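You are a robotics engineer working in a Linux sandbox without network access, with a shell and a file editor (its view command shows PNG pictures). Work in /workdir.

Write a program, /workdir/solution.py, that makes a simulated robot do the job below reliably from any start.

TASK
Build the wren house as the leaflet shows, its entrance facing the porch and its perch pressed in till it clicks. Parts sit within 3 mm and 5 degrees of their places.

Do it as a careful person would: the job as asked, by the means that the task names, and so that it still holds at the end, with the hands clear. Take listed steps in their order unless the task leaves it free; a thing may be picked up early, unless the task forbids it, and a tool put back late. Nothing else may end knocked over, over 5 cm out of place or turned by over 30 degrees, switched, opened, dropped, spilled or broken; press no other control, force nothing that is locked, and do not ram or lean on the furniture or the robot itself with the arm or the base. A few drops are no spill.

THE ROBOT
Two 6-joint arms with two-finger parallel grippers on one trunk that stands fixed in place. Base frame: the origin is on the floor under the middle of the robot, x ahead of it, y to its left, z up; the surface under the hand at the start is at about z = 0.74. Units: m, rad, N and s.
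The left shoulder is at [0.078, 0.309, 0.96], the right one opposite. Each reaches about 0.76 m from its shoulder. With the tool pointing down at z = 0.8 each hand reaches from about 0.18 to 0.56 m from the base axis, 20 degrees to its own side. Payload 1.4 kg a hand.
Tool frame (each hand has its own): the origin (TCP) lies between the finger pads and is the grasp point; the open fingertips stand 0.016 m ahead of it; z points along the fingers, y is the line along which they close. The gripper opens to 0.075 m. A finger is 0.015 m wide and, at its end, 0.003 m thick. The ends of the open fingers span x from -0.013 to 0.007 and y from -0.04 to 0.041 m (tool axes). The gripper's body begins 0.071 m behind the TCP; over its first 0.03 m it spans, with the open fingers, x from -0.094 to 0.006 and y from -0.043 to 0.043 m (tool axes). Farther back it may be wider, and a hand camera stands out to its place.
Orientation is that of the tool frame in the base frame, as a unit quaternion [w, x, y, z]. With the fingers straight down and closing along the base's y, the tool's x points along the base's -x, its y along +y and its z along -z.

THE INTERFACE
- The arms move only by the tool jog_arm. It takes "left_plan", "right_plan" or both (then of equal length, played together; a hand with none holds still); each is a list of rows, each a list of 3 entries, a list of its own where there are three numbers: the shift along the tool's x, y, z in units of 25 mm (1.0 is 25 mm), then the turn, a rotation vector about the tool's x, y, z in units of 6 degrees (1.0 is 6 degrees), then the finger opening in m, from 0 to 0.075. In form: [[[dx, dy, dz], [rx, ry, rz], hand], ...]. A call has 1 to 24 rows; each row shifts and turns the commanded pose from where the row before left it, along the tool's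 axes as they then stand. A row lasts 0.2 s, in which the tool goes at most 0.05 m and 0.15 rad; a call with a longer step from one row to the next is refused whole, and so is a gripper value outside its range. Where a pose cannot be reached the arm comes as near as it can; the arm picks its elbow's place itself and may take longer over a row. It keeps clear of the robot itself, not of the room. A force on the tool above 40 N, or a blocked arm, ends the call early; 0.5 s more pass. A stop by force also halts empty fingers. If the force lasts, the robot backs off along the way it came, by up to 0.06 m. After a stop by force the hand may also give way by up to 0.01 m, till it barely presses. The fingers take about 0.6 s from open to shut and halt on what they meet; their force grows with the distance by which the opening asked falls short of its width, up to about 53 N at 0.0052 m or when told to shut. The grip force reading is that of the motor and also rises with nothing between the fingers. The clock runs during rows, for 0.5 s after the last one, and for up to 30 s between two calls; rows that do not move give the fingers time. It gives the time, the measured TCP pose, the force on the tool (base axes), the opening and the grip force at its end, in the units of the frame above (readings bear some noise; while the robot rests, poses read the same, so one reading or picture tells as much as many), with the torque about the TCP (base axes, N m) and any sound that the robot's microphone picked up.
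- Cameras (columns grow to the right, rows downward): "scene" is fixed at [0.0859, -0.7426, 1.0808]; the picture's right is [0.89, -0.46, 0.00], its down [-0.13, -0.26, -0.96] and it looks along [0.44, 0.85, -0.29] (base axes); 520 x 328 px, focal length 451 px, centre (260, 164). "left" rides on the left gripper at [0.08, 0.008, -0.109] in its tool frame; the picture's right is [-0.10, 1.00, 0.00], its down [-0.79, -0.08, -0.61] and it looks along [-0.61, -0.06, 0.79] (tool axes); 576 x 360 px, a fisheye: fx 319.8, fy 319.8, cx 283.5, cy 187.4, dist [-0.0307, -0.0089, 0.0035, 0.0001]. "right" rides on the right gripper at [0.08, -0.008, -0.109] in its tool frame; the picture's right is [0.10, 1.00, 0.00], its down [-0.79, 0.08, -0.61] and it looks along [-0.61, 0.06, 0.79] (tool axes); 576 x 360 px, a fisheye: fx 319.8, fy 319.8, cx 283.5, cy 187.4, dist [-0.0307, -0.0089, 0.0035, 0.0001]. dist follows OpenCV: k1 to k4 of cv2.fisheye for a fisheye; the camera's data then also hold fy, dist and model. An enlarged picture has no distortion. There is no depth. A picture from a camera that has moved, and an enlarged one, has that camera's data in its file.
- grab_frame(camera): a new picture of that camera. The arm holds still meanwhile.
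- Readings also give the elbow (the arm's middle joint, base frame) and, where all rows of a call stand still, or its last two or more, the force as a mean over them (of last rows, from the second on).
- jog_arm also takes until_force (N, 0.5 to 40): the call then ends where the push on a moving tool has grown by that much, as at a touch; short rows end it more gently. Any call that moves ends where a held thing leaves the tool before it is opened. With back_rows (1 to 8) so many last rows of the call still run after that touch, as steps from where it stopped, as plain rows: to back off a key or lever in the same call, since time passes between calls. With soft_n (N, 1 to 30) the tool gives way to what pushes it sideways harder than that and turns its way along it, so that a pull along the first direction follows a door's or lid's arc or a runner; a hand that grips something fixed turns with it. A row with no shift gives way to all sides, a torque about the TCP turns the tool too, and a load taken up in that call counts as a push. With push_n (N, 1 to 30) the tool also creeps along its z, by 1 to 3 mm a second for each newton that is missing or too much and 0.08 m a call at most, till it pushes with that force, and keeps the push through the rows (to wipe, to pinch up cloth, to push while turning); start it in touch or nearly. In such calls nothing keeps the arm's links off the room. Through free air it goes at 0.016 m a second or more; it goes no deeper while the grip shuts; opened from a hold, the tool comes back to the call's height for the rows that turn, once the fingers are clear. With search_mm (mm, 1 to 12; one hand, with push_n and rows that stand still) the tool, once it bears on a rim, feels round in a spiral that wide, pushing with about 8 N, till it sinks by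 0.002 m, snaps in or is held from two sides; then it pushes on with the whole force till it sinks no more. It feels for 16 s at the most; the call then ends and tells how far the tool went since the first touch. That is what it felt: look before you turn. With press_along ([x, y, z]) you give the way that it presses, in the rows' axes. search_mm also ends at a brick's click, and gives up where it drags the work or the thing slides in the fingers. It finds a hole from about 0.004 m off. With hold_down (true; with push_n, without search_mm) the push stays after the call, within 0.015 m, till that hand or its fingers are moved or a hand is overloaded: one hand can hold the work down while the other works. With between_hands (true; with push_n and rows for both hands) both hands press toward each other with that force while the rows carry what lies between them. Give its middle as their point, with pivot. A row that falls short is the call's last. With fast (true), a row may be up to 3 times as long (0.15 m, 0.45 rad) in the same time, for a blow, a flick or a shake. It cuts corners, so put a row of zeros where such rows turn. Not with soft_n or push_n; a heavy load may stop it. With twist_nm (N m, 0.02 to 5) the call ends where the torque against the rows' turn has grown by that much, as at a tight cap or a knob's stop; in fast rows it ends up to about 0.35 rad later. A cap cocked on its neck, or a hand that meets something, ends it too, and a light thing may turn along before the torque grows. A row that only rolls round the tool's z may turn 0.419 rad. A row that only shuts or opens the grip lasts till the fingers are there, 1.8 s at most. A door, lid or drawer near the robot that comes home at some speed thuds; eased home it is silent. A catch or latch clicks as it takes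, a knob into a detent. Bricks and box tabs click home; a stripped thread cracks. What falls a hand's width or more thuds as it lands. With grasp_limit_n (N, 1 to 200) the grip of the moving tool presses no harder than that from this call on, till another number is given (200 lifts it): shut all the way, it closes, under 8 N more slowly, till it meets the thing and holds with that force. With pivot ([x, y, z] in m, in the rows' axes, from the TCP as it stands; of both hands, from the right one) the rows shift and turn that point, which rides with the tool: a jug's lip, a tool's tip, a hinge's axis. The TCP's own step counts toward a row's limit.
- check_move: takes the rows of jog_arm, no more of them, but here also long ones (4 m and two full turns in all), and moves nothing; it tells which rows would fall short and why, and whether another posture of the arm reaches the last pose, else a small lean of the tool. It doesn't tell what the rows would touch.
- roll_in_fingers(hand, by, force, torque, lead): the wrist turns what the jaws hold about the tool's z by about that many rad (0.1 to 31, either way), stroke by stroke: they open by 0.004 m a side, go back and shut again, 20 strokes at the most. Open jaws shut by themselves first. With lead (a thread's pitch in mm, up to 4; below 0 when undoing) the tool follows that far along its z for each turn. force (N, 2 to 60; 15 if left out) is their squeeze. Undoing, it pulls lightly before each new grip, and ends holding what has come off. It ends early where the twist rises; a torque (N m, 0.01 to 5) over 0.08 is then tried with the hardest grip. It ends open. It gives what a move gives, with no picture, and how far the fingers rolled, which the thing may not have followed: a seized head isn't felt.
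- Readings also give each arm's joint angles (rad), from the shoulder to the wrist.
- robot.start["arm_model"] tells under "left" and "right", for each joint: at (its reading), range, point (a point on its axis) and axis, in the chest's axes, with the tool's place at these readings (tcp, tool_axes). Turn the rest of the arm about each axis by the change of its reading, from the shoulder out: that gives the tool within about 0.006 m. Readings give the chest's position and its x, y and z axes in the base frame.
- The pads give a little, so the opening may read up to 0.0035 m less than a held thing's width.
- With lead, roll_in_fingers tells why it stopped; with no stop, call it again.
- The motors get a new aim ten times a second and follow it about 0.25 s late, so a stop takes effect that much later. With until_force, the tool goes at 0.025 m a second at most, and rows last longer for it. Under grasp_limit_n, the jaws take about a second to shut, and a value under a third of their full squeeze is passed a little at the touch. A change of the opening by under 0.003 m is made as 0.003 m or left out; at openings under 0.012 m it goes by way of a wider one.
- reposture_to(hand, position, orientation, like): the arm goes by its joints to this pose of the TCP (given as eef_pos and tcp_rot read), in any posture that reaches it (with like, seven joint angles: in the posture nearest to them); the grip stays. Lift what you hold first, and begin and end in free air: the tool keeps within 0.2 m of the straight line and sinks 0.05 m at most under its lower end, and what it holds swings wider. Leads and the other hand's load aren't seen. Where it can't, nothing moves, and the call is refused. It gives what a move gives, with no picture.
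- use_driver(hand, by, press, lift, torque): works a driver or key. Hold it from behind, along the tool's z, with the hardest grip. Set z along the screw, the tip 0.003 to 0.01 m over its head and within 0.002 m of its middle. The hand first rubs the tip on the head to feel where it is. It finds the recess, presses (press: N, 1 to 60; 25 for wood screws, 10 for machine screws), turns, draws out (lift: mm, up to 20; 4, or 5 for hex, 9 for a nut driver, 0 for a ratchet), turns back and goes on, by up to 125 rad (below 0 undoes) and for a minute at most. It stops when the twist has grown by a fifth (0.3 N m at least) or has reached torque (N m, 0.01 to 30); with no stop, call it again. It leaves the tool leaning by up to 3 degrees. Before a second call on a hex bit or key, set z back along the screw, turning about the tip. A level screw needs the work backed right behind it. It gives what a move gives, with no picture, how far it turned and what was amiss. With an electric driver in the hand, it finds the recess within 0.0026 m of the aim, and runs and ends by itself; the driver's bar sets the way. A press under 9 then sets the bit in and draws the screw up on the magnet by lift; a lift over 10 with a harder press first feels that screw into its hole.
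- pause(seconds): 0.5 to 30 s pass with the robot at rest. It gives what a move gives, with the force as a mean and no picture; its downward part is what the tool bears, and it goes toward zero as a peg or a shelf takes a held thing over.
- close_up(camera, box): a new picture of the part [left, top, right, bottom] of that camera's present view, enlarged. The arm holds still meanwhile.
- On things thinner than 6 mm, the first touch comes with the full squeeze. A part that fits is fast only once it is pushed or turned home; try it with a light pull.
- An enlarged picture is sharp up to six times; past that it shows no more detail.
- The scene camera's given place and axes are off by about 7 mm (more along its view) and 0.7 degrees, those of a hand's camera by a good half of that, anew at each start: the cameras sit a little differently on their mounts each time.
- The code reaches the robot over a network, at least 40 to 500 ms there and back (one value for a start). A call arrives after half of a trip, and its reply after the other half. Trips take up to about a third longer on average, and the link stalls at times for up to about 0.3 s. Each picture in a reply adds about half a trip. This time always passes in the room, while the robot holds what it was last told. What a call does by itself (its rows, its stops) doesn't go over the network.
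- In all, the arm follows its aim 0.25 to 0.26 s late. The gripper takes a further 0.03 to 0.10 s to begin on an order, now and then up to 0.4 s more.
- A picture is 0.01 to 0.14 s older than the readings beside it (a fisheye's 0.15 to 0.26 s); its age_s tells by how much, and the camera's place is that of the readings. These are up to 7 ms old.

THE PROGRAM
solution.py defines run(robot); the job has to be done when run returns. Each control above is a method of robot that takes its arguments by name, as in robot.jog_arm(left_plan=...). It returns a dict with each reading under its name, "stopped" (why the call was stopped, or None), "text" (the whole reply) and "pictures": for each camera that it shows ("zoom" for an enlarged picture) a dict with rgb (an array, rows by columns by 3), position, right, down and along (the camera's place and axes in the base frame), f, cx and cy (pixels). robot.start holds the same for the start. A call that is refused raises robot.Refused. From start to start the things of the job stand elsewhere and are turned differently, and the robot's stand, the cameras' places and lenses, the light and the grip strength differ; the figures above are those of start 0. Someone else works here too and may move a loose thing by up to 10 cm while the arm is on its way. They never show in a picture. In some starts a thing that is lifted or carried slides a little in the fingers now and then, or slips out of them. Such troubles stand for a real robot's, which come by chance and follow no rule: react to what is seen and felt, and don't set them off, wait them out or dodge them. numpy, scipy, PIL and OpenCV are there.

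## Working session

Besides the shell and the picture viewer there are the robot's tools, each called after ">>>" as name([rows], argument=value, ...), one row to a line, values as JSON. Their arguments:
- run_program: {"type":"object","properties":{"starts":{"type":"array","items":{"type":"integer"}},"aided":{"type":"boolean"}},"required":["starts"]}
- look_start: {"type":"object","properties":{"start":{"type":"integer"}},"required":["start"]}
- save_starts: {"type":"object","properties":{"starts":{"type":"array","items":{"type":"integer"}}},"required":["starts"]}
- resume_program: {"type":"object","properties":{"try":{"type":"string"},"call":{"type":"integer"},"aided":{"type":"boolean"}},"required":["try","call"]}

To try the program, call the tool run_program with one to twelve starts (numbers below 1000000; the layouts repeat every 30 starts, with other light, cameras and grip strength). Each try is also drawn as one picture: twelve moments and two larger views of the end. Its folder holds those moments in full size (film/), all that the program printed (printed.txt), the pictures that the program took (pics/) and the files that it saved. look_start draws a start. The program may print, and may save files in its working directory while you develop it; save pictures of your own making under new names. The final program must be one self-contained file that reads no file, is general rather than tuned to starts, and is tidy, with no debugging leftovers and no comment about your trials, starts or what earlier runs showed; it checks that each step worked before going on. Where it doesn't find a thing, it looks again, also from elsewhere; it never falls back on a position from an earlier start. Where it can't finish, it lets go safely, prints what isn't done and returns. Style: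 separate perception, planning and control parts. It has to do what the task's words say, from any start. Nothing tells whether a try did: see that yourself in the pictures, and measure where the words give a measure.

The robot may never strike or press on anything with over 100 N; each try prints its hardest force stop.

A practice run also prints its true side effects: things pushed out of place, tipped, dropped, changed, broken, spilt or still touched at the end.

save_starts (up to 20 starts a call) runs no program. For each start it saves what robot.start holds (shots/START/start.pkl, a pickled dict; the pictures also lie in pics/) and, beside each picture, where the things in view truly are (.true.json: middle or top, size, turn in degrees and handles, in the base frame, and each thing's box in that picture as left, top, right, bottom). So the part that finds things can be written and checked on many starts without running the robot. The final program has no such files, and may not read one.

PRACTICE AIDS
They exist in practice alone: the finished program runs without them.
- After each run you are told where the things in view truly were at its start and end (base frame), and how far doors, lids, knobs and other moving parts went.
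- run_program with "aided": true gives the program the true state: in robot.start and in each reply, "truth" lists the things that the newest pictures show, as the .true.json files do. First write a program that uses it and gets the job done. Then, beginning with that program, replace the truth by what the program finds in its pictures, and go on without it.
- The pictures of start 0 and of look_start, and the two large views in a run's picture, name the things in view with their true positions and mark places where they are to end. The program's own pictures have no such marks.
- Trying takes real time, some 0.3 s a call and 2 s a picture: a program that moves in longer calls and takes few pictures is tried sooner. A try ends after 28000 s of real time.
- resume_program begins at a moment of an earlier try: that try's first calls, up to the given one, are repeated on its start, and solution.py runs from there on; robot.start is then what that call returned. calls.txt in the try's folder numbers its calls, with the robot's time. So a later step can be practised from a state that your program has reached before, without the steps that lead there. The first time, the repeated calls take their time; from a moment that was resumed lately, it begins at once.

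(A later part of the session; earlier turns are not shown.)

```bash
cd /workdir/src; cat h_job.py
```

```text
from g_control import *

# ======================================================================================================================
# The job
# ======================================================================================================================


def overview(x, y, z, heading):
    return shift(x, y, z) @ turn("z", heading) @ DOWN


OVERVIEWS = {"right": [overview(330, -40, 955, 42), overview(415, -220, 960, 10), overview(235, -240, 980, 0)],
             "left": [overview(345, 130, 980, -28), overview(395, 340, 980, 0), overview(250, 340, 995, 0)]}
SPIRAL = np.array([np.interp(k, (0, 36, 48), (0, 7.5 * MM, 0)) * rot((0, 0.65 * k, 0))[:, 0] for k in range(49)])


class Builder:
    """Builds the house step by step, and looks after each step whether it worked."""

    STEPS_PER_PART = 24

    def __init__(self, robot):
        self.control = Control(robot)
        self.scene = self.control.scene
        self.planner = Planner(self.scene)
        self.surveys, self.sited = 0, False
        self.place = self.grip = self.setback = None

    # ---- moving

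    def go(self, hand, tool):
        for _ in range(2):
            self.control.follow(hand, self.planner.route(hand, tool))
            if travel(self.scene.tool(hand), tool) < 0.03:
                return
        raise Setback(f"the {hand} arm falls short of its goal")

    def go_to_any(self, hand, tools):
        """Takes a hand to the first of these poses that it gets to; tells whether there was one."""
        for tool in tools:
            try:
                route = self.planner.route(hand, tool)
            except Setback:
                continue
            self.control.follow(hand, route)
            return True
        return False

    def park(self, hand):
        if travel(self.scene.tool(hand), PARKING[hand]) > 0.08:
            self.go(hand, PARKING[hand])

    def withdraw(self, hand, ways=None):
        """Takes a hand, and what it holds, straight out of a tight spot."""
        scene, planner, load = self.scene, self.planner, self.scene.load(hand)
        ways = ways if load is None else [planner.way_off(load)]
        tool = planner.way_out(hand, scene.tool(hand), scene.gap[hand], ways, load, planner.other_arm(hand))[0]
        if travel(tool, scene.tool(hand)) > 0.001:
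            self.control.move(hand, tool)

    @contextmanager
    def working_at(self, hand, tool):
        """A setback in this block makes the planner shun the tool pose."""
        try:
            yield
        except Setback:
            self.planner.shunned[hand].append(tool)
            raise

    # ---- looking

    def views(self, hand, *things):
        """A whole picture of a hand's camera, or an enlarged one where that holds all of the things."""
        points = np.vstack([apply(self.scene.where(thing), thing.shape.skin) for thing in things])
        return [self.control.look(hand, self.control.box_round(hand, points))]

    def require(self, thing, seen):
        if not seen:
            if not thing.held:
                self.scene.lose(thing)
            raise Setback(f"the {thing.shape.name} is not seen where it should be")

    def see(self, hand, thing, twins=False):
        """Measures a thing that should be in view. One that is held is known well enough if it is not."""
        root = self.scene.root(thing)
        self.require(root, self.scene.sight(self.views(hand, root, thing), thing, twins) or root.held)

    def see_at_house(self, part, hands):
        """Measures the house and a part at it with the cameras of these hands. Gives those of the two that were seen."""
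        scene, seen = self.scene, set()
        if part.held:
            scene.loosen_load(part.on, 0.5)
        for hand in hands:
            views = self.views(hand, scene.house, part)
            if scene.sight(views, scene.house):
                seen.add(scene.house)
            if part.shape is PERCH:
                views = self.views(hand, part)
                scene.loosen_house(0.5)
                scene.sight(views, scene.house)
            if scene.sight(views, part):
                seen.add(part)
        return seen

    def watch(self, hand, part):
        """Takes a free hand to one pose after another till its camera sees a part at the house. Gives what it saw."""
        self.control.fingers(hand, OPEN)
        tools, seen = self.planner.witnesses(hand, part), set()
        for first in (0, 3, 6):
            if part not in seen and self.go_to_any(hand, tools[first:first + 3]):
                seen |= self.see_at_house(part, [hand])
        return seen

    def survey(self):
        """Looks over the bench with both hands, each time from somewhat other poses, and finds the things."""
        views, aside = [], shift(*np.minimum(self.surveys, 1) * self.planner.random.uniform(-25, 25, 3))
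        self.surveys += 1
        for hand, tools in OVERVIEWS.items():
            self.park(OTHER[hand])
            self.control.fingers(hand, OPEN)
            measured = self.surveys > 1
            for tool in tools:
                if self.go_to_any(hand, [aside @ tool, tool]):
                    views.append(self.control.look(hand))
                    measured = measured or self.scene.find_fingers(self.control.look(hand, FINGER_BOX))
        self.scene.take_stock(views)

    def spot(self, hand, hunt):
        """Searches a new picture for a missing thing, and tells whether an enlarged one bears a find out."""
        scene, thing, view = self.scene, hunt.thing, self.control.look(hand)
        for other in (scene.house, scene.rack, scene.tray):
            scene.sight([view], other)
        last = thing.local
        if scene.search([view], thing, scene.sockets(thing)):
            if scene.sight(self.views(hand, thing), thing, True):
                return True
            thing.local, thing.missing = last, True
        hunt.searched(view)
        return False

    def find(self, thing):
        """Searches for a thing, again and again where it is likeliest to be."""
        scene, hunt = self.scene, Hunt(self.scene, thing)
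        free = [hand for hand in HANDS if scene.load(hand) is None]
        for count in range(14):
            spot, thing.fallen = hunt.next_spot(), thing.fallen or (count > 2 and thing in scene.parts)
            hands = sorted(free, key=lambda hand: np.linalg.norm(scene.tool(hand)[:3, 3] - spot))
            if count == 0 and self.spot(hands[0], hunt):
                return
            for hand in hands:
                self.park(OTHER[hand])
                tools = self.planner.viewpoints(hand, spot)[:4]
                if self.go_to_any(hand, np.roll(tools, -count, axis=0)):
                    self.control.fingers(hand, OPEN)
                    if self.spot(hand, hunt):
                        return
                    break
        raise Setback(f"the {thing.shape.name} is not to be found")

    # ---- taking and letting go

    def reach(self, thing, grip):
        """Brings the open fingers to a grip on a thing. Gives the pose that they came from, or None if the thing
        turned out to lie elsewhere."""
        scene, control, hand = self.scene, self.control, grip.hand

        def miss():
            return np.abs(apply(scene.tool(hand), FINGERTIPS) - apply(scene.where(thing) @ grip.tool, FINGERTIPS)).max()

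        if not thing.held:
            self.park(OTHER[hand])
        planned = scene.where(thing) @ grip.tool
        hover = self.planner.way_out(hand, planned, grip.opening, other=self.planner.other_arm(hand))[0]
        control.fingers(hand, min(scene.gap[hand], grip.opening))
        self.go(hand, hover)
        control.fingers(hand, grip.opening)
        self.see(hand, thing, twins=True)
        tool = scene.where(thing) @ grip.tool
        if travel(planned, tool) > 0.025 or np.linalg.norm((tool - planned)[:3, 3]) > 0.012:
            return None
        hover = tool @ inv(planned) @ hover
        control.move(hand, hover, pose(tool[:3, :3], tool[:3, 3] + 0.005 * unit((hover - tool)[:3, 3])), step=0.01)
        self.see(hand, thing)
        if travel(scene.where(thing) @ grip.tool, tool) > 0.015:
            raise Setback(f"the {thing.shape.name} has been moved")
        control.settle(hand, scene.where(thing) @ grip.tool, miss, 0.001)
        return hover

    def take(self, thing, grip):
        """Shuts the fingers on a thing."""
        scene, control, hand = self.scene, self.control, grip.hand
        with self.working_at(hand, scene.where(thing) @ grip.tool):
            hover = self.reach(thing, grip)
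            if hover is None:
                return
            control.fingers(hand, SHUT)
            if not -0.0035 < scene.gap[hand] - grip.width < 0.002:
                control.fingers(hand, grip.opening)
                control.move(hand, hover)
                if not thing.held:
                    scene.lose(thing)
                raise Setback(f"the fingers missed the {thing.shape.name}")
        scene.grasp(thing, hand, grip.tool)
        self.grip = grip

    def drag(self, part):
        """Drags a part that cannot be taken to where it can; it is looked for anew in any case."""
        scene, planned = self.scene, self.scene.where(part)
        try:
            grip, path = self.planner.drag(part)
            with self.working_at(grip.hand, planned @ grip.tool):
                if self.reach(part, grip) is None:
                    return
                path = pose(None, (scene.where(part) - planned)[:3, 3]) @ path
                scene.put(part, None, path[-1], doubt(20, 15))
                part.fallen = True
                self.control.wipe(grip.hand, shift(z=-1.5) @ path @ grip.tool, 4)
            self.withdraw(grip.hand)
        finally:
            scene.lose(part)

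    def release(self, thing, opening=None):
        scene, hand = self.scene, thing.on
        scene.put(thing, None, scene.where(thing), doubt(2, 2))
        self.control.fingers(hand, opening or let_go(scene.gap[hand]))

    def lay_down(self, part, T, grip):
        """Lays a part down at T, or as nearly so as it can be with the tool at the pose grip in its frame."""
        scene, hand = self.scene, part.on
        lowest = [apply(resting, part.shape.skin)[:, 2].min() for resting in (T, T @ grip @ part.local)]
        tool = pose(None, (0, 0, max(lowest[0] - lowest[1], 0))) @ T @ grip
        self.park(OTHER[hand])
        with self.working_at(hand, tool):
            self.go(hand, LIFT @ tool)
            views = [self.control.look(hand)]
            for thing in (scene.tray, scene.house):
                scene.sight(views, thing)
            self.control.move(hand, shift(z=6) @ tool)
            self.control.move(hand, shift(z=-1) @ tool, step=0.002)
        self.release(part)
        resting = scene.resting_pose(part, T)
        scene.put(part, None, T if resting is None else resting, doubt(3, 3))
        self.withdraw(hand)
        self.see(hand, part)

    def hand_over(self, part, T, grip):
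        """Holds a part at T for the other hand to take with that grip."""
        giver = part.on
        self.park(grip.hand)
        self.go(giver, T @ inv(part.local))
        self.take(part, grip)
        if part.on == grip.hand:
            self.control.fingers(giver, let_go(self.scene.gap[giver]))
            self.scene.loosen_load(grip.hand, 3)
            self.withdraw(giver)
            self.park(giver)

    def regrip(self, part):
        """Lays a part down or hands it over, so that it can be taken with a grip that leads to its place."""
        scene, planner, hand = self.scene, self.planner, part.on
        scene.loosen_load(hand, 1.2)
        scene.sight(self.views(hand, part), part)
        put, held = planner.place_costs(part, self.place), replace(self.grip, tool=inv(part.local))
        for grip in [held.tool, self.grip.tool] + [inv(slip @ part.local) for slip in SLIPS[:4]]:
            T = planner.stopover(part, put, replace(held, tool=grip))
            if T is not None:
                return self.lay_down(part, T, grip)
        meeting = planner.meeting(part, put, held)
        if meeting is None:
            return self.set_aside(part)
        self.hand_over(part, *meeting)

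    def set_aside(self, part):
        """Sets a held part down as it is, on an open spot."""
        T = self.planner.refuge(part)
        if T is None:
            raise Setback(f"the {part.shape.name} can be laid down nowhere")
        part.fallen = True
        self.lay_down(part, T, inv(part.local))

    # ---- the steps

    def lay_floor(self):
        """Slides the floor toward where the hands can build on it best; tells whether there was a way to do so."""
        scene, house = self.scene, self.scene.house
        sliding = Sliding(scene, house, 0.01)
        for site in takewhile(lambda site: site is not None, self.planner.sites()[:12]):
            try:
                grip, path = self.planner.slide(sliding, sliding.row(site), GRIPS[FLOOR])
            except Setback:
                continue
            self.take(house, grip)
            if house.held:
                self.control.move(grip.hand, *(shift(z=0.5) @ path @ inv(house.local))[::-3][::-1], step=0.02)
                self.release(house, grip.opening)
                self.withdraw(grip.hand, [(0, 0, 1)])
                self.see(grip.hand, house)
                self.sited = max(apart(scene.where(house), site)) < 10
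            return True
        self.sited = True
        return False

    def fetch(self, shape):
        """Takes a part of that shape, once the floor is in a fit place and the part can be taken."""
        if not (self.sited and self.planner.can_build()) and self.lay_floor():
            return
        part, self.place, grip = self.planner.errand(shape)
        if grip is None:
            return self.drag(part)
        self.take(part, grip)
        self.withdraw(grip.hand)

    def deliver(self, part):
        """Puts a held part into its place, or changes its grip if that does not allow it."""
        scene, control, hand, shape = self.scene, self.control, part.on, part.shape
        seat = self.planner.seat(part, self.place)
        if seat is None:
            return self.regrip(part)
        fitting, aside = Fitting(scene, part, seat), ASIDE.get(shape, SAME)
        self.park(OTHER[hand])
        with self.working_at(hand, fitting.tool(-fitting.guided)):
            self.go(hand, fitting.tool(HOVER, aside))
            scene.loosen_load(hand, 1.5, 0.2)
            seen = self.see_at_house(part, [hand])
            if travel(scene.tool(hand), fitting.tool(HOVER, aside)) > 0.03:
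                return
            watched = self.watch(OTHER[hand], part)
            hands = [OTHER[hand], hand] if part in watched else [hand]
            seen |= watched | self.see_at_house(part, [hand])
            for thing in (scene.house, part):
                self.require(thing, thing in seen)
            if travel(scene.tool(hand), fitting.tool(HOVER, aside)) > 0.03:
                return
            control.move(hand, fitting.tool(10, aside), fitting.tool(5, twist(twist_of(aside) / 4)))
            (self.press if shape is PERCH else self.insert)(fitting, hands)
        self.release(part)
        if shape is not PERCH:
            self.withdraw(hand)
            self.check(part, seat, hands)
        scene.attach(part, seat)

    def aim(self, fitting, hands, dither):
        """Brings a part's leading points just before their holes."""
        hand = fitting.part.on
        self.see_at_house(fitting.part, hands)
        if travel(self.scene.tool(hand), fitting.tool(5)) > 0.025:
            raise Setback(f"the {fitting.part.shape.name} has slid in the fingers")
        self.control.settle(hand, fitting.tool(2, dither), lambda: fitting.miss(dither), 0.0007)

    def insert(self, fitting, hands):
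        """Lowers a part from just before its place into it."""
        shape, hand = fitting.part.shape, fitting.part.on
        for dither in fitting.dithers():
            self.aim(fitting, hands, dither)
            self.control.move(hand, fitting.tool(-fitting.guided - 2, dither), step=0.003, until_force=10)
            self.scene.loosen_house(3 if shape is PANEL else 1)
            if fitting.depth() > fitting.guided - 2.5:
                return
            self.control.move(hand, fitting.tool(5))
            self.scene.loosen_load(hand, 1.2, 0.2)
        raise Setback(f"the {shape.name} does not go in")

    def press(self, fitting, hands):
        """Backs the house with the free hand, finds the hole with the perch's tip, and presses it in till it clicks."""
        scene, control, perch = self.scene, self.control, fitting.part
        hand, backer = perch.on, OTHER[perch.on]
        self.see_at_house(perch, hands)
        backing = self.planner.backing(hand, fitting.tool(-fitting.guided))
        control.fingers(backer, SHUT)
        self.go(backer, scene.where(scene.house) @ shift(y=25) @ backing)
        scene.sight([control.look(backer)], scene.house)
        control.clicked = False
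        for dither in fitting.dithers():
            control.move(backer, scene.where(scene.house) @ shift(y=3) @ backing)
            control.move(backer, scene.where(scene.house) @ backing, step=0.002)
            scene.loosen_house(1)
            if not fitting.entered():
                self.aim(fitting, [hand], dither)
                control.move(hand, fitting.tool(-1, dither), step=0.002)
                self.push(perch, (1.5, 4, 7), SPIRAL)
            if fitting.entered():
                control.move(hand, fitting.squared())
                self.push(perch, (6, 13, 16, 20, 23))
            if control.clicked:
                return
            if not fitting.entered():
                control.move(hand, fitting.tool(6), step=0.003)
                scene.loosen_house(2)
        raise Setback("the perch does not click")

    def push(self, perch, forces, stirring=None):
        """Squeezes the house between the perch and the other hand with one force after another till it clicks, under
        the first of them stirring the perch through these offsets in the floor's frame; then eases off and looks."""
        scene, hand, axes = self.scene, perch.on, self.scene.where(self.scene.house)[:3, :3]
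        squeeze = Squeeze(self.control, {hand: (perch.local[:3, 3], axes[:, 1]), OTHER[hand]: (FINGERTIPS.mean(0), -axes[:, 1])})
        for newtons in forces:
            if self.control.clicked or max(map(squeeze.ground, HANDS)) > 0.02:
                break
            squeeze.to(newtons)
            if stirring is not None and newtons == forces[0]:
                squeeze.stir(hand, stirring @ axes.T)
        squeeze.to(0)
        scene.loosen_house(4)
        scene.loosen_load(hand, 0.7)
        scene.sight([self.control.look(OTHER[hand])], scene.house)
        self.see_at_house(perch, [hand])

    def check(self, part, seat, hands):
        """Looks whether a part that was let go sits in its place."""
        scene = self.scene
        scene.put(part, None, scene.where(scene.house) @ seat, doubt(2, 2))
        part.fallen = True
        self.require(part, part in self.see_at_house(part, hands) or any(part in self.watch(hand, part) for hand in HANDS))
        mm, degrees = min((apart(scene.where(scene.house) @ seat @ like, scene.where(part)) for like in LIKE_TURNS[part.shape]), key=sum)
        if mm > 2.7 or degrees > 4:
            raise Setback(f"the {part.shape.name} sits {mm:.1f} mm and {degrees:.1f} degrees off its place")

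    # ---- the whole

    def left_to_do(self):
        left = list(LEAFLET_ORDER)
        for part in self.scene.parts:
            if part.on is self.scene.house:
                left.remove(part.shape)
        return left

    def step(self):
        scene, shape = self.scene, self.left_to_do()[0]
        bases = [scene.house, scene.tray] + [scene.rack] * (shape in BOARDS)
        missing = [thing for thing in bases + [part for part in scene.parts if part.shape is shape] if thing.missing]
        held = [part for part in scene.parts if part.held]
        if any(thing.local is None for thing in (scene.house, scene.rack, scene.tray)):
            self.survey()
        elif missing:
            self.find(missing[0])
        elif held:
            self.deliver(held[0])
        else:
            self.fetch(shape)

    def attempt(self, action, *arguments):
        """Does something; tells whether that went without a setback."""
        try:
            action(*arguments)
        except Setback as setback:
            self.setback = setback
            return False
        return True

    def free_hands(self):
        """Takes both hands out of tight spots. A perch that is in its hole would drag the house along, so it is let go."""
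        scene, perch = self.scene, self.scene.parts[-1]
        if scene.house.held:
            self.release(scene.house, self.grip.opening)
        if perch.held and Fitting(scene, perch, PLACES[PERCH][0]).entered():
            self.release(perch)
        for hand in HANDS:
            self.attempt(self.withdraw, hand)

    def add_part(self):
        """Takes steps till one more part is in its place; tells whether that came about."""
        count = len(self.left_to_do())
        for _ in range(self.STEPS_PER_PART):
            if not self.attempt(self.step):
                self.free_hands()
            if len(self.left_to_do()) < count:
                return True
        return False

    def finish(self):
        """Lays down what is still held and takes the hands away."""
        for part in self.scene.parts:
            if part.held:
                self.attempt(self.set_aside, part)
        self.free_hands()
        for hand in HANDS + HANDS:
            self.attempt(self.park, hand)

    def build(self):
        done = all(self.add_part() for _ in LEAFLET_ORDER)
        if not done:
            print(f"Not in place: {', '.join(shape.name for shape in self.left_to_do())}. Last setback: {self.setback}.")
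        self.finish()


def run(robot):
    Builder(robot).build()
```

```bash
cd /workdir/src; cat f_plan.py
```

```text
from d_scene import *

# ======================================================================================================================
# Planning: sites, grips and routes
# ======================================================================================================================

HOVER = 16.0
DETOUR, FAILURE = 4.0, 3.0
LIFT = shift(z=22)
PARKING = {"left": shift(245, 410, 1005) @ DOWN, "right": shift(245, -410, 1005) @ DOWN}
NEAR_SITES = np.array([SAME, shift(7, 7) @ turn("z", 3), shift(-7, 7) @ turn("z", -3), shift(y=-9)])
HAND_MARKS = np.array([(0, 0, 16), (80, 0, -110), (-90, 45, -80), (-90, -45, -80)]) * MM


class Setback(Exception):
    """A step cannot be planned, or did not work out."""


@dataclass
class Grip:
    """A hand, its tool's pose in the frame of the thing that it takes, the width held and the opening before."""

    hand: str
    tool: np.ndarray
    width: float
    opening: float

    @classmethod
    def listed(cls, hand, grips, index, turned=SAME):
        return cls(hand, turned @ grips.tools[index], grips.widths[index], grips.openings[index])


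class Fitting:
    """A held part and its seat, given in the floor's frame. Lengths along its way count in mm from the first touch."""

    def __init__(self, scene, part, seat):
        self.scene, self.part, self.seat = scene, part, seat
        way, self.guided, leads = WAYS[part.shape]
        self.way, self.leads = np.array(way), np.array(leads) * MM

    def tool(self, out, aside=SAME):
        """The tool's pose with the part so far out, and so displaced in the floor's frame."""
        return (self.scene.where(self.scene.house) @ aside @ self.seat @ drawn_out(self.part.shape, self.guided + out)
                @ inv(self.part.local))

    def offsets(self, aside=SAME):
        """How far the leading points are from where they are to end."""
        return apply(inv(self.scene.where(self.scene.house) @ aside @ self.seat) @ self.scene.where(self.part), self.leads) - self.leads

    def miss(self, aside=SAME):
        return np.linalg.norm(np.cross(self.offsets(aside), self.way), axis=1).max()

    def depth(self):
        return self.guided + (self.offsets() @ self.way).min() / MM

    def entered(self):
        return 2 < self.depth() < self.guided + 6 and self.miss() < 0.008

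    def squared(self):
        """The tool's pose with the part turned about its leading points till it is square to its place."""
        lead, tool = self.leads.mean(0), self.tool(0)
        return pose(None, apply(self.scene.where(self.part), lead) - apply(tool @ self.part.local, lead)) @ tool

    def dithers(self):
        """Displacements across the way for one try after another."""
        u, v = (np.roll(self.way, k) @ self.seat[:3, :3].T for k in (1, 2))
        return [SAME, SAME] + [shift(*w) for w in (u + v, -u - v, u - v, v - u, 2.2 * u, -2.2 * u, 2.2 * v, -2.2 * v)]


def travel(A, B):
    """How far the hand's farthest point moves between tool poses."""
    return np.linalg.norm(apply(A, HAND_MARKS) - apply(B, HAND_MARKS), axis=-1).max(-1)


def cheapest(costs):
    """The indices of the finite costs, the cheapest first."""
    order = np.argsort(costs, axis=None)[:np.isfinite(costs).sum()]
    return zip(*np.unravel_index(order, costs.shape))


def shortest_way(nodes, weights, free):
    """The shortest chain from nodes[0] to nodes[1] whose links are all free, or None. Links are tested as needed."""
    lengths, passed = np.linalg.norm((nodes[:, None] - nodes) * weights, axis=2) + 0.04, set()
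    for _ in range(500):
        before, chain = dijkstra(lengths, indices=1, return_predecessors=True)[1], [0]
        if before[0] < 0:
            break
        while chain[-1] != 1:
            chain.append(before[chain[-1]])
        for link in zip(chain, chain[1:]):
            if link not in passed and not free(*nodes[list(link)]):
                lengths[link] = lengths[link[::-1]] = np.inf
                break
            passed.add(link)
        else:
            return nodes[chain]
    return None


def flat_poses(rows):
    """Level poses from rows of x, y and heading."""
    rows = np.atleast_2d(rows)
    T = np.tile(SAME, (len(rows), 1, 1))
    T[:, :3, :3], T[:, :2, 3] = spin(2, rows[:, 2]), rows[:, :2]
    return T


def place_poses(shape, places):
    """In the floor's frame, each way for a part to sit in these places, and its pose when it hovers before them."""
    seats = np.array([place @ like for place in places for like in LIKE_TURNS[shape]])
    return seats, ASIDE.get(shape, SAME) @ seats @ drawn_out(shape, WAYS[shape][1] + HOVER)


def let_go(widths):
    """The opening that lets go of a thing of that width."""
    return np.minimum(widths + 14 * MM, 0.075)


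class Hunt:
    """Spots on the bench, weighted by how likely it is that a missing thing is there."""

    def __init__(self, scene, thing):
        self.scene, self.thing = scene, thing
        grid = np.mgrid[0.2:0.68:0.03, -0.54:0.57:0.03].reshape(2, -1).T
        self.spots = np.array([(x, y, (scene.support((x, y, 0)) + 8) * MM) for x, y in grid])
        self.nearness = 1 / (1 + (cdist(grid, grid) / 0.05) ** 2) ** 2
        last = next((near.local[:2, 3] for near in (thing, scene.tray) if near.local is not None), grid.mean(0))
        self.weights = 1 / (1 + (np.linalg.norm(grid - last, axis=1) / 0.08) ** 2) ** 2

    def next_spot(self):
        best = np.argmax(self.nearness @ self.weights)
        self.weights *= 1 - 0.5 * self.nearness[best]
        return self.spots[best]

    def searched(self, view):
        """Takes weight off the spots that a view has shown, unless something of the thing's colour lies near them."""
        near = np.linalg.norm(self.spots - view.camera[:3, 3], axis=1) < 0.42
        strays = coloured_spots(view, self.thing.shape.main_colour, TRAY_TOP * MM, 0.01, view.covered(self.scene.lookalikes(self.thing)))
        bare = (cdist(self.spots[:, :2], strays) < 0.04).sum(1) < 15
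        self.weights[near & bare & view.shows(self.spots, self.scene.blinds(view.hand, self.thing))] *= 0.25


class Sliding:
    """Slides of a lying thing, which comes down on the way if it leans on something. A pose is given by a row: the x
    and y of the thing's middle and its turn from now."""

    def __init__(self, scene, thing, margin):
        self.shape, self.now, self.bodies, self.margin = thing.shape, scene.where(thing), scene.bodies(thing), margin
        self.start, lowest = self.row(self.now), apply(self.now, self.shape.skin)[:, 2].min() / MM
        self.height = min(BENCH, BENCH if thing is scene.house else scene.support(self.start), key=lambda z: abs(z - lowest))
        self.up = max((self.now[:3, :3] @ rest[2, :3] for rest in RESTS[self.shape]), key=lambda up: up[2])
        R = rot(np.cross(self.up, (0, 0, 1))) @ self.now[:3, :3]
        self.leaning = pose(None, -self.start) @ self.now
        self.level = shift(z=self.height) @ set_on_level(self.shape, pose(R, -R @ self.shape.middle))

    def row(self, T):
        return np.r_[apply(T, self.shape.middle)[:2], rotvec(T @ inv(self.now))[2]]

    def room(self, rows):
        return np.maximum(*(clearance(apply(flat_poses(rows) @ shift(z=3) @ T, self.shape.skin), 0, self.bodies)
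                            for T in (self.leaning, self.level)))

    @staticmethod
    def steps(a, b):
        return np.linspace(a, b, 2 + int(np.linalg.norm((b - a) * [1, 1, 0.12]) / 0.008))

    def free(self, a, b):
        rows = self.steps(a, b)
        need = self.room(self.start) - 0.001 + 0.1 * np.linalg.norm((rows - self.start) * [1, 1, 0.1], axis=1)
        return (self.room(rows) >= np.minimum(need, self.margin)).all()

    def path(self, end, random):
        """Poses from the present one to that of a row, which keep the margin to all else once they have gained it."""
        rows = self.start + random.random((300, 1)) * (end - self.start) + random.normal(size=(300, 3)) * [0.03, 0.04, 0.3]
        way = shortest_way(np.vstack([self.start, end, rows[self.room(rows) > self.margin + 0.002][:60]]), [1, 1, 0.1], self.free)
        if way is None:
            raise Setback(f"there is no free way for the {self.shape.name}")
        rows = np.vstack([self.start] + [self.steps(a, b)[1:] for a, b in zip(way, way[1:])])
        return flat_poses(rows) @ between(self.level, self.leaning, len(rows))[::-1]


class Planner:
    """Plans from what the scene holds. Costs grow near the joints' ends and near the shunned tool poses, at which
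    work has failed; they are infinite for what cannot be done."""

    ROUTE_ROOM = 0.016

    def __init__(self, scene):
        self.scene, self.random = scene, np.random.default_rng(0)
        self.shunned = {hand: [] for hand in HANDS}

    # ---- reach and room

    def strain(self, hand, *stages):
        margin = np.min([self.scene.margin(hand, tools) for tools in stages], axis=0)
        return np.where(margin > 3, 4 / np.maximum(margin, 3), np.inf)

    def spheres(self, hand, tools, gaps):
        links, radii = self.scene.arms[hand].spheres(self.scene.posture(hand, tools)[0])
        return np.concatenate([links[:, 2:], hand_centres(tools, gaps)], axis=1), np.r_[radii[2:], HAND_RADII]

    def room(self, hand, tools, gaps, bodies, load=None, other=None, furniture=FURNITURE):
        """The least distance of an arm and its load from the bodies, the furniture and the other arm's spheres."""
        bodies = bodies + furniture
        centres, radii = self.spheres(hand, tools, gaps)
        least = clearance(centres, radii, bodies)
        if load is not None:
            carried = tools @ load.local
            skin = apply(carried, load.shape.skin)
            small = np.vstack([apply(T, shape.skin) for shape, T in bodies if shape not in (TRAY, LEAFLET)])
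            least = np.min([least, clearance(skin, 0, bodies), clearance(apply(inv(carried), small), 0, [(load.shape, SAME)])], axis=0)
            centres, radii = np.concatenate([centres, skin], axis=1), np.r_[radii, np.zeros(skin.shape[1])]
        if other is not None:
            points, sizes = other
            near = ((centres.min(1) < points.max(0) + 0.12) & (centres.max(1) > points.min(0) - 0.12)).all(1)
            for row in np.flatnonzero(near):
                least[row] = min(least[row], (cdist(centres[row], points) - radii[:, None] - sizes).min())
        return least

    def other_arm(self, hand, tool=None, gap=None):
        """The spheres of the arm that is not this hand's, as it stands or with its tool at that pose."""
        other = OTHER[hand]
        centres, radii = self.spheres(other, (self.scene.tool(other) if tool is None else tool)[None], gap or self.scene.gap[other])
        return centres[0], radii

    def rate(self, hand, tools, hovers, gaps, bodies, other=None):
        """The costs of working at these tool poses, coming from those, with the fingers so far open."""
        costs = self.strain(hand, tools, hovers)
        rows = np.isfinite(costs)
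        gaps = np.broadcast_to(gaps, costs.shape)[rows]
        room = np.minimum(*(self.room(hand, T[rows], gaps, bodies, None, other, BARE_FURNITURE)
                            for T in (shift(z=1.5) @ tools, hovers)))
        spare = clearance(hand_centres(tools[rows], gaps), HAND_RADII, FURNITURE[:1], 0.006)
        costs[rows] += np.where(room > 0, 1 - np.minimum(room / 0.006, 1), np.inf) + (1 - spare / 0.006) ** 2
        for tool in self.shunned[hand]:
            costs += FAILURE * np.maximum(1 - travel(tools, tool) / 0.06, 0)
        return costs

    # ---- ways for an arm

    def route(self, hand, goal):
        """Joint readings between which an arm can go straight, from where it is to a pose of its tool."""
        scene, load = self.scene, self.scene.load(hand)
        if scene.margin(hand, goal) < 1:
            raise Setback("the pose is out of reach")
        bodies, other = scene.bodies(load), self.other_arm(hand)
        ends = np.array([scene.q[hand], scene.angles(hand, goal)])
        end_tools = scene.tool(hand, ends)
        end_room = self.room(hand, end_tools, scene.gap[hand], bodies, load, other)

        def clear(q):
            tools = scene.tool(hand, q)
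            need = (end_room - 0.0015 + 0.12 * travel(tools[:, None], end_tools)).min(1)
            return self.room(hand, tools, scene.gap[hand], bodies, load, other) >= np.minimum(need, self.ROUTE_ROOM)

        def free(a, b):
            way = travel(*(scene.tool(hand, np.linspace(a, b, 9))[k] for k in (slice(8), slice(1, 9)))).sum()
            q = np.linspace(a, b, 3 + int(way / 0.01))
            return clear(q[::4]).all() and clear(q).all()

        if free(*ends):
            return ends
        line = scene.tool(hand, np.linspace(*ends, 5))
        for spread in (0.04, 0.08, 0.14):
            scatter = self.random.normal(size=(400, 6)) * spread * [1, 1, 1, 3, 3, 5] + [0, 0, spread, 0, 0, 0]
            tools = [shift(z=z) @ T for z in (30, 60, 100, 150) for T in line]
            tools += [pose(rot(x[3:]) @ T[:3, :3], T[:3, 3] + x[:3]) for x, T in zip(scatter, self.random.choice(line, 400))]
            q = scene.angles(hand, np.array(tools)[scene.margin(hand, np.array(tools)) > 3])
            way = shortest_way(np.vstack([ends, q[clear(q)][:70]]), [0.4, 0.35, 0.3, 0.2, 0.2, 0.1], free)
            if way is not None:
                return way
        raise Setback("there is no free route")

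    def way_out(self, hand, tool, gap, ways=None, load=None, other=None):
        """The end of the best short straight way from a tool pose in a tight spot into the open, and the room there."""
        bodies, lengths = self.scene.bodies(load), np.arange(0, 81, 4) * MM
        if ways is None:
            level = unit(np.cross(tool[:3, 1], (0, 1e-6, 1)))
            up = np.cross(level, tool[:3, 1])
            ways = [up, -tool[:3, 2], unit(up - tool[:3, 2]), unit(up + 2 * level), unit(up - 2 * level), (0, 0, 1)]
        options = []
        for k, way in enumerate(ways):
            tools = np.array([pose(None, np.multiply(way, length)) @ tool for length in lengths])
            room = self.room(hand, tools, gap, bodies, load, other, BARE_FURNITURE)
            good = (self.scene.margin(hand, tools) > 2) & ((room > min(room[0] - 0.001, 0)) | (load is not None))
            tightest = np.minimum.accumulate(room)
            if load is None:
                room = np.minimum(room, self.room(hand, tools, 0.0, bodies, furniture=BARE_FURNITURE))
            count = 1 + np.logical_and.accumulate(good[1:]).sum()
            options += zip((room + tightest - 0.03 * lengths - 0.0007 * k)[:count], tools, room)
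        return max(options, key=lambda option: option[0])[1:]

    def way_off(self, thing):
        """The direction in which to take a thing away: out of a socket that it is in, else up."""
        T = self.scene.where(thing)
        for socket in self.scene.sockets(thing):
            if np.linalg.norm((T - socket)[:3, 3]) < 0.025 and T[:3, :3] @ WAYS[thing.shape][0] @ socket[:3, :3] @ WAYS[thing.shape][0] > 0.9:
< truncated lines 298-362 >
...is shape and part.on is not scene.house and not part.missing]
        takes = [np.array([self.picking(hand, shape, scene.where(part), scene.bodies(part)) for hand in HANDS]) for part in loose]
        puts = [self.place_costs(loose[0], place) for place in places]
        table = np.array([[min((take + put[:, None]).min(), take.min() + put.min() + DETOUR, 99) for put in puts] for take in takes])
        order = min(permutations(range(len(places)), len(loose)), key=lambda order: table[range(len(loose)), order].sum())
        k = np.argmin(table[range(len(loose)), order] - 50 * np.array([part.fallen for part in loose]))
        part, place, take, put = loose[k], places[order[k]], takes[k], puts[order[k]]
        handed = np.minimum(put[::-1].min(1), DETOUR)[:, None, None]
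        for costs, change in ((take + put[:, None], None), (take, self.stopover), (take + handed, self.meeting)):
            for arm, turned, index in list(cheapest(costs))[:25]:
                grip = Grip.listed(HANDS[arm], GRIPS[shape], index, LIKE_TURNS[shape][turned])
                if (self.way_out(grip.hand, scene.where(part) @ grip.tool, grip.opening)[1] > 0.005
                        and (change is None or change(part, put, grip) is not None)):
                    return part, place, grip
        return part, place, None

    def inset(self, points):
        """How far points lie inside of the part of the bench that is known to be there: that among the things on it."""
        things = [thing for thing in (self.scene.rack, self.scene.tray, self.scene.leaflet) if thing.local is not None]
        edges = ConvexHull(np.vstack([apply(thing.local, np.vstack(thing.shape.corners)) for thing in things])[:, :2]).equations
        return -(points @ edges[:, :2].T + edges[:, 2]).max(-1)

    def open_spots(self, shape, rest, margin, bodies, step, degrees):
        """Poses in which a shape would lie, as rest does, on the bench or the tray with a margin all round."""
        scene = self.scene
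        spots = flat_poses(np.mgrid[0.2:0.6:step, -0.45:0.48:step, 0:6.28:np.radians(degrees)].reshape(3, -1).T) @ rest
        spots[:, 2, 3] += [(BENCH if shape is FLOOR else scene.support(p)) * MM for p, in apply(spots, [shape.middle])]
        skin = apply(spots, shape.skin[::2])
        inside = self.inset(skin[..., :2]).min(1) > (-0.03 if shape is FLOOR else margin)
        spots, skin = spots[inside], skin[inside]
        if shape is not FLOOR:
            rim = clearance(skin, 0, [body for body in bodies if body[0] is BORDER], margin) >= margin / 2
            spots, skin, bodies = spots[rim], skin[rim], [body for body in bodies if body[0] not in (TRAY, BORDER)]
        return spots[clearance(skin, 0, bodies, margin) >= margin]

    def stopover(self, part, put, held):
        """Where a part that is held with this grip is best laid down to be taken anew, given its place_costs; or None."""
        shape, grips, bodies = part.shape, GRIPS[part.shape], self.scene.bodies(part)
        rest, likes, put = RESTS[shape][0], LIKE_TURNS[shape], dict(zip(HANDS, put))

        def depths(tools, gaps):
            """For each like turn and each grip, how far the hand would reach below the surface."""
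            centres = hand_centres((rest @ likes[:, None] @ tools).reshape(-1, 4, 4), np.tile(gaps, len(likes)))
            return (HAND_RADII - centres[..., 2]).max(1).reshape(len(likes), -1)

        def strains(arm, tools, fit):
            tools, costs = spots[:, None] @ (likes[:, None] @ tools)[fit], np.full((len(spots),) + fit.shape, np.inf)
            costs[:, fit] = self.strain(arm, tools, LIFT @ tools)
            return costs

        depth, fit = depths(held.tool[None], [let_go(held.width)]), depths(grips.tools, grips.openings) < 0.001
        if depth.min() > 0.005:
            return None
        spots = self.open_spots(shape, turn("z", self.random.uniform(0, 30)) @ rest, 0.025, bodies, 0.035, 30)
        onward = np.min([(3 * strains(arm, grips.tools, fit) + grips.costs + put[arm]).min((1, 2)) for arm in HANDS], axis=0)
        onward += 2 * np.linalg.norm(spots[:, :3, 3] - self.scene.where(part)[:3, 3], axis=1)
        costs = strains(held.hand, held.tool[None], depth < 0.005) + 200 * np.maximum(depth, 0) + onward[:, None, None]
        for k, turned, _ in list(cheapest(costs))[:60]:
            T = pose(None, (0, 0, max(depth[turned, 0], 0))) @ spots[k] @ likes[turned]
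            tool = (T @ held.tool)[None]
            if (np.isfinite(self.rate(held.hand, tool, LIFT @ tool, let_go(held.width), bodies)).all()
                    and any(np.isfinite(self.picking(arm, shape, spots[k], bodies) + put[arm]).any() for arm in HANDS)):
                return T
        return None

    def meeting(self, part, put, held):
        """A pose in mid-air for a part that is held with this grip, and the other hand's grip on it there: one that
        can put it in, given its place_costs, or else any. None if there is none."""
        shape, grips, bodies, taker = part.shape, GRIPS[part.shape], self.scene.bodies(part), OTHER[held.hand]
        giver, options = hand_centres(held.tool[None], let_go(held.width))[0], []
        costs = np.tile(np.minimum(put[HANDS.index(taker)], 3 * DETOUR) + grips.costs, (len(LIKE_TURNS[shape]), 1))
        for turned, index in cheapest(costs):
            grip = Grip.listed(taker, grips, index, LIKE_TURNS[shape][turned])
            distances = cdist(hand_centres(grip.tool[None], grip.opening)[0], giver) - HAND_RADII[:, None] - HAND_RADII
            if distances.min() > 0.012 and len(options) < 24:
                options.append((grip, costs[turned, index]))
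        if not options:
            return None
        x = self.random.uniform((0.27, -0.16, 0.92, -np.pi, -1.6, -1.6), (0.45, 0.16, 1.06, np.pi, 1.6, 1.6), (4000, 6))
        poses = np.tile(SAME, (len(x), 1, 1))
        poses[:, :3, :3] = spin(1, x[:, 5]) @ spin(0, x[:, 4]) @ spin(2, x[:, 3]) @ (DOWN @ inv(held.tool))[:3, :3]
        poses[:, :3, 3] = x[:, :3] - poses[:, :3, :3] @ shape.middle

        def strain(grip):
            return self.strain(grip.hand, poses @ grip.tool, poses @ grip.tool @ shift(z=-60))

        costs = np.array([3 * strain(grip) + cost for grip, cost in options]) + 3 * strain(held)
        for k, row in list(cheapest(costs))[:80]:
            T, grip = poses[row], options[k][0]
            rooms = [self.room(a.hand, T @ a.tool @ np.array([SAME, shift(z=-60)]), a.opening, bodies,
                               other=self.other_arm(a.hand, T @ b.tool, b.opening)) for a, b in ((held, grip), (grip, held))]
            if np.min(rooms) > 0.01 and clearance(apply(T[None], shape.skin), 0, bodies + FURNITURE) >= 0.02:
                return T, grip
        return None

    def refuge(self, part):
        """An open spot on which a held part can be set down as it is, or else hanging from the hand; or None."""
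        scene, bodies = self.scene, self.scene.bodies(part)
        for T, margin in product((scene.where(part), DOWN @ part.local), (0.025, 0.008)):
            spots = self.open_spots(part.shape, set_on_level(part.shape, pose(T[:3, :3])), margin, bodies, 0.035, 30)
            tools = spots @ inv(part.local)
            for k, in cheapest(self.rate(part.on, tools, LIFT @ tools, let_go(scene.gap[part.on]), bodies)):
                return spots[k]
        return None

    def backing_costs(self, hand, house, bodies, other=None):
        tools, hovers = (house @ shift(y=back) @ BACKINGS for back in (5, 25))
        return self.rate(OTHER[hand], tools, hovers, 0.0, bodies, other) + 1 + BACKINGS[:, 1, 2]

    def backing(self, hand, tool):
        """In the floor's frame, the best pose for the other hand to back the house while this one is at tool."""
        costs = self.backing_costs(hand, self.scene.where(self.scene.house), self.scene.bodies(), self.other_arm(OTHER[hand], tool))
        if not np.isfinite(costs).any():
            raise Setback("the other hand cannot back the house")
        return BACKINGS[np.argmin(costs)]

    # ---- the house's site

    def steps_left(self):
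        """For each shape with loose parts, and each of its free places: the tool poses, in the floor's frame, that put
        a part in and hover before that; the openings after; for each hand and part the costs of getting those grips."""
        scene, steps = self.scene, {}
        for shape in PLACES:
            grips, later = GRIPS[shape], LEAFLET_ORDER[LEAFLET_ORDER.index(shape):]
            loose = [part for part in scene.parts if part.shape is shape and part.on is not scene.house]
            gone = [part for part in scene.parts if part.shape not in later]
            takes = np.array([[np.zeros(len(grips.costs)) if part.missing else
                               self.picking(hand, shape, scene.where(part), scene.bodies(part, scene.house, *gone)).min(0)
                               for part in loose] for hand in HANDS])
            for place in scene.free_places(shape):
                tools, hovers = ((T[:, None] @ grips.tools).reshape(-1, 4, 4) for T in place_poses(shape, [place]))
                index = np.arange(len(tools)) % len(grips.tools)
                built = [body for body in finished_house(*later[later.count(shape):]) if body[1] is not place]
                keep = clearance(hand_centres(tools, let_go(grips.widths[index])), HAND_RADII, built) > 0.001
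                keep &= ((hand_centres(tools, 0.0)[..., 2] - HAND_RADII).min(1) > -0.018) & (grips.costs[index] < grips.RESCUE)
                getting = np.minimum(takes, DETOUR * (3 if shape in BOARDS else 1) + grips.costs)
                steps.setdefault(shape, []).append((tools[keep], hovers[keep], let_go(grips.widths[index[keep]]), getting[..., index[keep]]))
        return steps

    def site_costs(self, sites, steps, thorough):
        """For each pose of the floor, the cost of these steps; unless thorough, with no regard to what is in the way."""
        scene, total = self.scene, np.zeros(len(sites))
        bodies = scene.bodies(scene.house, *scene.parts)
        for shape, places in steps.items():
            table = []
            for tools, hovers, gaps, getting in places:
                tools, hovers, row = sites[:, None] @ tools, sites[:, None] @ hovers, []
                for hand, gets in zip(HANDS, getting):
                    put = self.rate(hand, tools, hovers, gaps, bodies) if thorough else self.strain(hand, tools, hovers)
                    if shape is PERCH and thorough:
                        put += self.backing_costs(hand, sites[:, None], bodies).min(1, keepdims=True)
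                    row.append((put + gets[:, None]).min(2))
                table.append(np.min(row, axis=0))
            total += np.min([sum(costs[k] for costs, k in zip(table, order)) for order in permutations(range(len(table)))], axis=0)
        return total

    def sites(self):
        """Poses for the floor from which the house can be built, even if it ends a little off them, the best first.
        None stands for staying put."""
        scene, steps = self.scene, self.steps_left()
        now, bodies = scene.where(scene.house), scene.bodies(scene.house)
        sites = self.open_spots(FLOOR, RESTS[FLOOR][0], 0.018, bodies, 0.025, 15)
        sites = np.concatenate([now[None], sites[clearance(apply(sites, [(0, 0, 0.1)]), 0.12, FURNITURE[:1]) > 0]])
        moves = np.array([0] + [0.6 + apart(now, site)[0] / 400 + apart(now, site)[1] / 300 for site in sites[1:]])
        bounds, costs = self.site_costs(sites, steps, False) + moves, np.full(len(sites), np.inf)
        order = [k for k, in cheapest(bounds)]
        for first in range(0, len(order), 20):
            rows = order[first:first + 20]
            if bounds[rows[0]] > np.sort(costs)[min(2, len(costs) - 1)]:
                break
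            near = self.site_costs((sites[rows] @ NEAR_SITES[:, None]).reshape(-1, 4, 4), steps, True).reshape(-1, len(rows))
            costs[rows] = np.minimum(near, near[0] + 6).mean(0) + moves[rows]
        return [sites[k] if k else None for k, in cheapest(costs)]

    def can_build(self):
        """Whether the steps that are left can be done with the house where it is."""
        return np.isfinite(self.site_costs(self.scene.where(self.scene.house)[None], self.steps_left(), True)[0])

    # ---- sliding things

    def slide(self, sliding, end, grips):
        """One of these grips, and the poses through which it slides a thing toward an end: all the way, if one can."""
        path = sliding.path(end, self.random)
        tools, options = path[:, None] @ grips.tools, []
        standing = [body for body in self.scene.bodies() if body[0] is not sliding.shape]
        for hand in HANDS:
            costs = self.rate(hand, tools, LIFT @ tools, grips.openings, sliding.bodies)
            costs[0] = np.maximum(costs[0], self.rate(hand, tools[0], LIFT @ tools[0], grips.openings, standing))
            costs = np.maximum.accumulate(costs)
            for index in np.flatnonzero(np.isfinite(costs[1])):
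                count = np.isfinite(costs[:, index]).sum()
                options.append((-count, grips.costs[index] + costs[0, index] + costs[count - 1, index], hand, index))
        if not options:
            raise Setback(f"no hand can slide the {sliding.shape.name}")
        count, _, hand, index = min(options)
        return Grip.listed(hand, grips, index), path[1:-count]

    def drag(self, part):
        """A slide, under the fingertips, of a part that cannot be taken, to a spot nearby where many grips can take it."""
        scene, shape, sliding = self.scene, part.shape, Sliding(self.scene, part, -0.003)
        if shape not in DRAGS or sliding.up[2] < 0.9:
            raise Setback(f"no grip on the {shape.name} leads to its place")
        rows = sliding.start + self.random.normal(size=(1500, 3)) * [0.07, 0.07, 1.0]
        level = np.array([abs(scene.support(row) - sliding.height) < 1 for row in rows])
        rows = rows[level & (self.inset(rows[:, :2]) > min(0.04, self.inset(sliding.start[:2]))) & (sliding.room(rows) > 0)][:150]
        choice = np.array([sum(np.exp(Grips.RESCUE - self.picking(hand, shape, T, sliding.bodies)).clip(0, 1).sum() for hand in HANDS)
                           for T in flat_poses(rows) @ sliding.level])

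        def effort(a, b):
            return np.linalg.norm((a - b) * [15, 15, 0.7], axis=-1)

        costs, slides = np.where(choice > 0.05, effort(rows, sliding.start) - np.log(choice + 1e-9), np.inf), []
        for k, in list(cheapest(costs))[:12]:
            with suppress(Setback):
                grip, path = self.slide(sliding, rows[k], DRAGS[shape])
                slides.append((costs[k] + 2 * effort(sliding.row(path[-1]), rows[k]), grip, path))
        if not slides:
            raise Setback(f"the {shape.name} can be neither taken nor dragged")
        return min(slides, key=lambda slide: slide[0])[1:]
```

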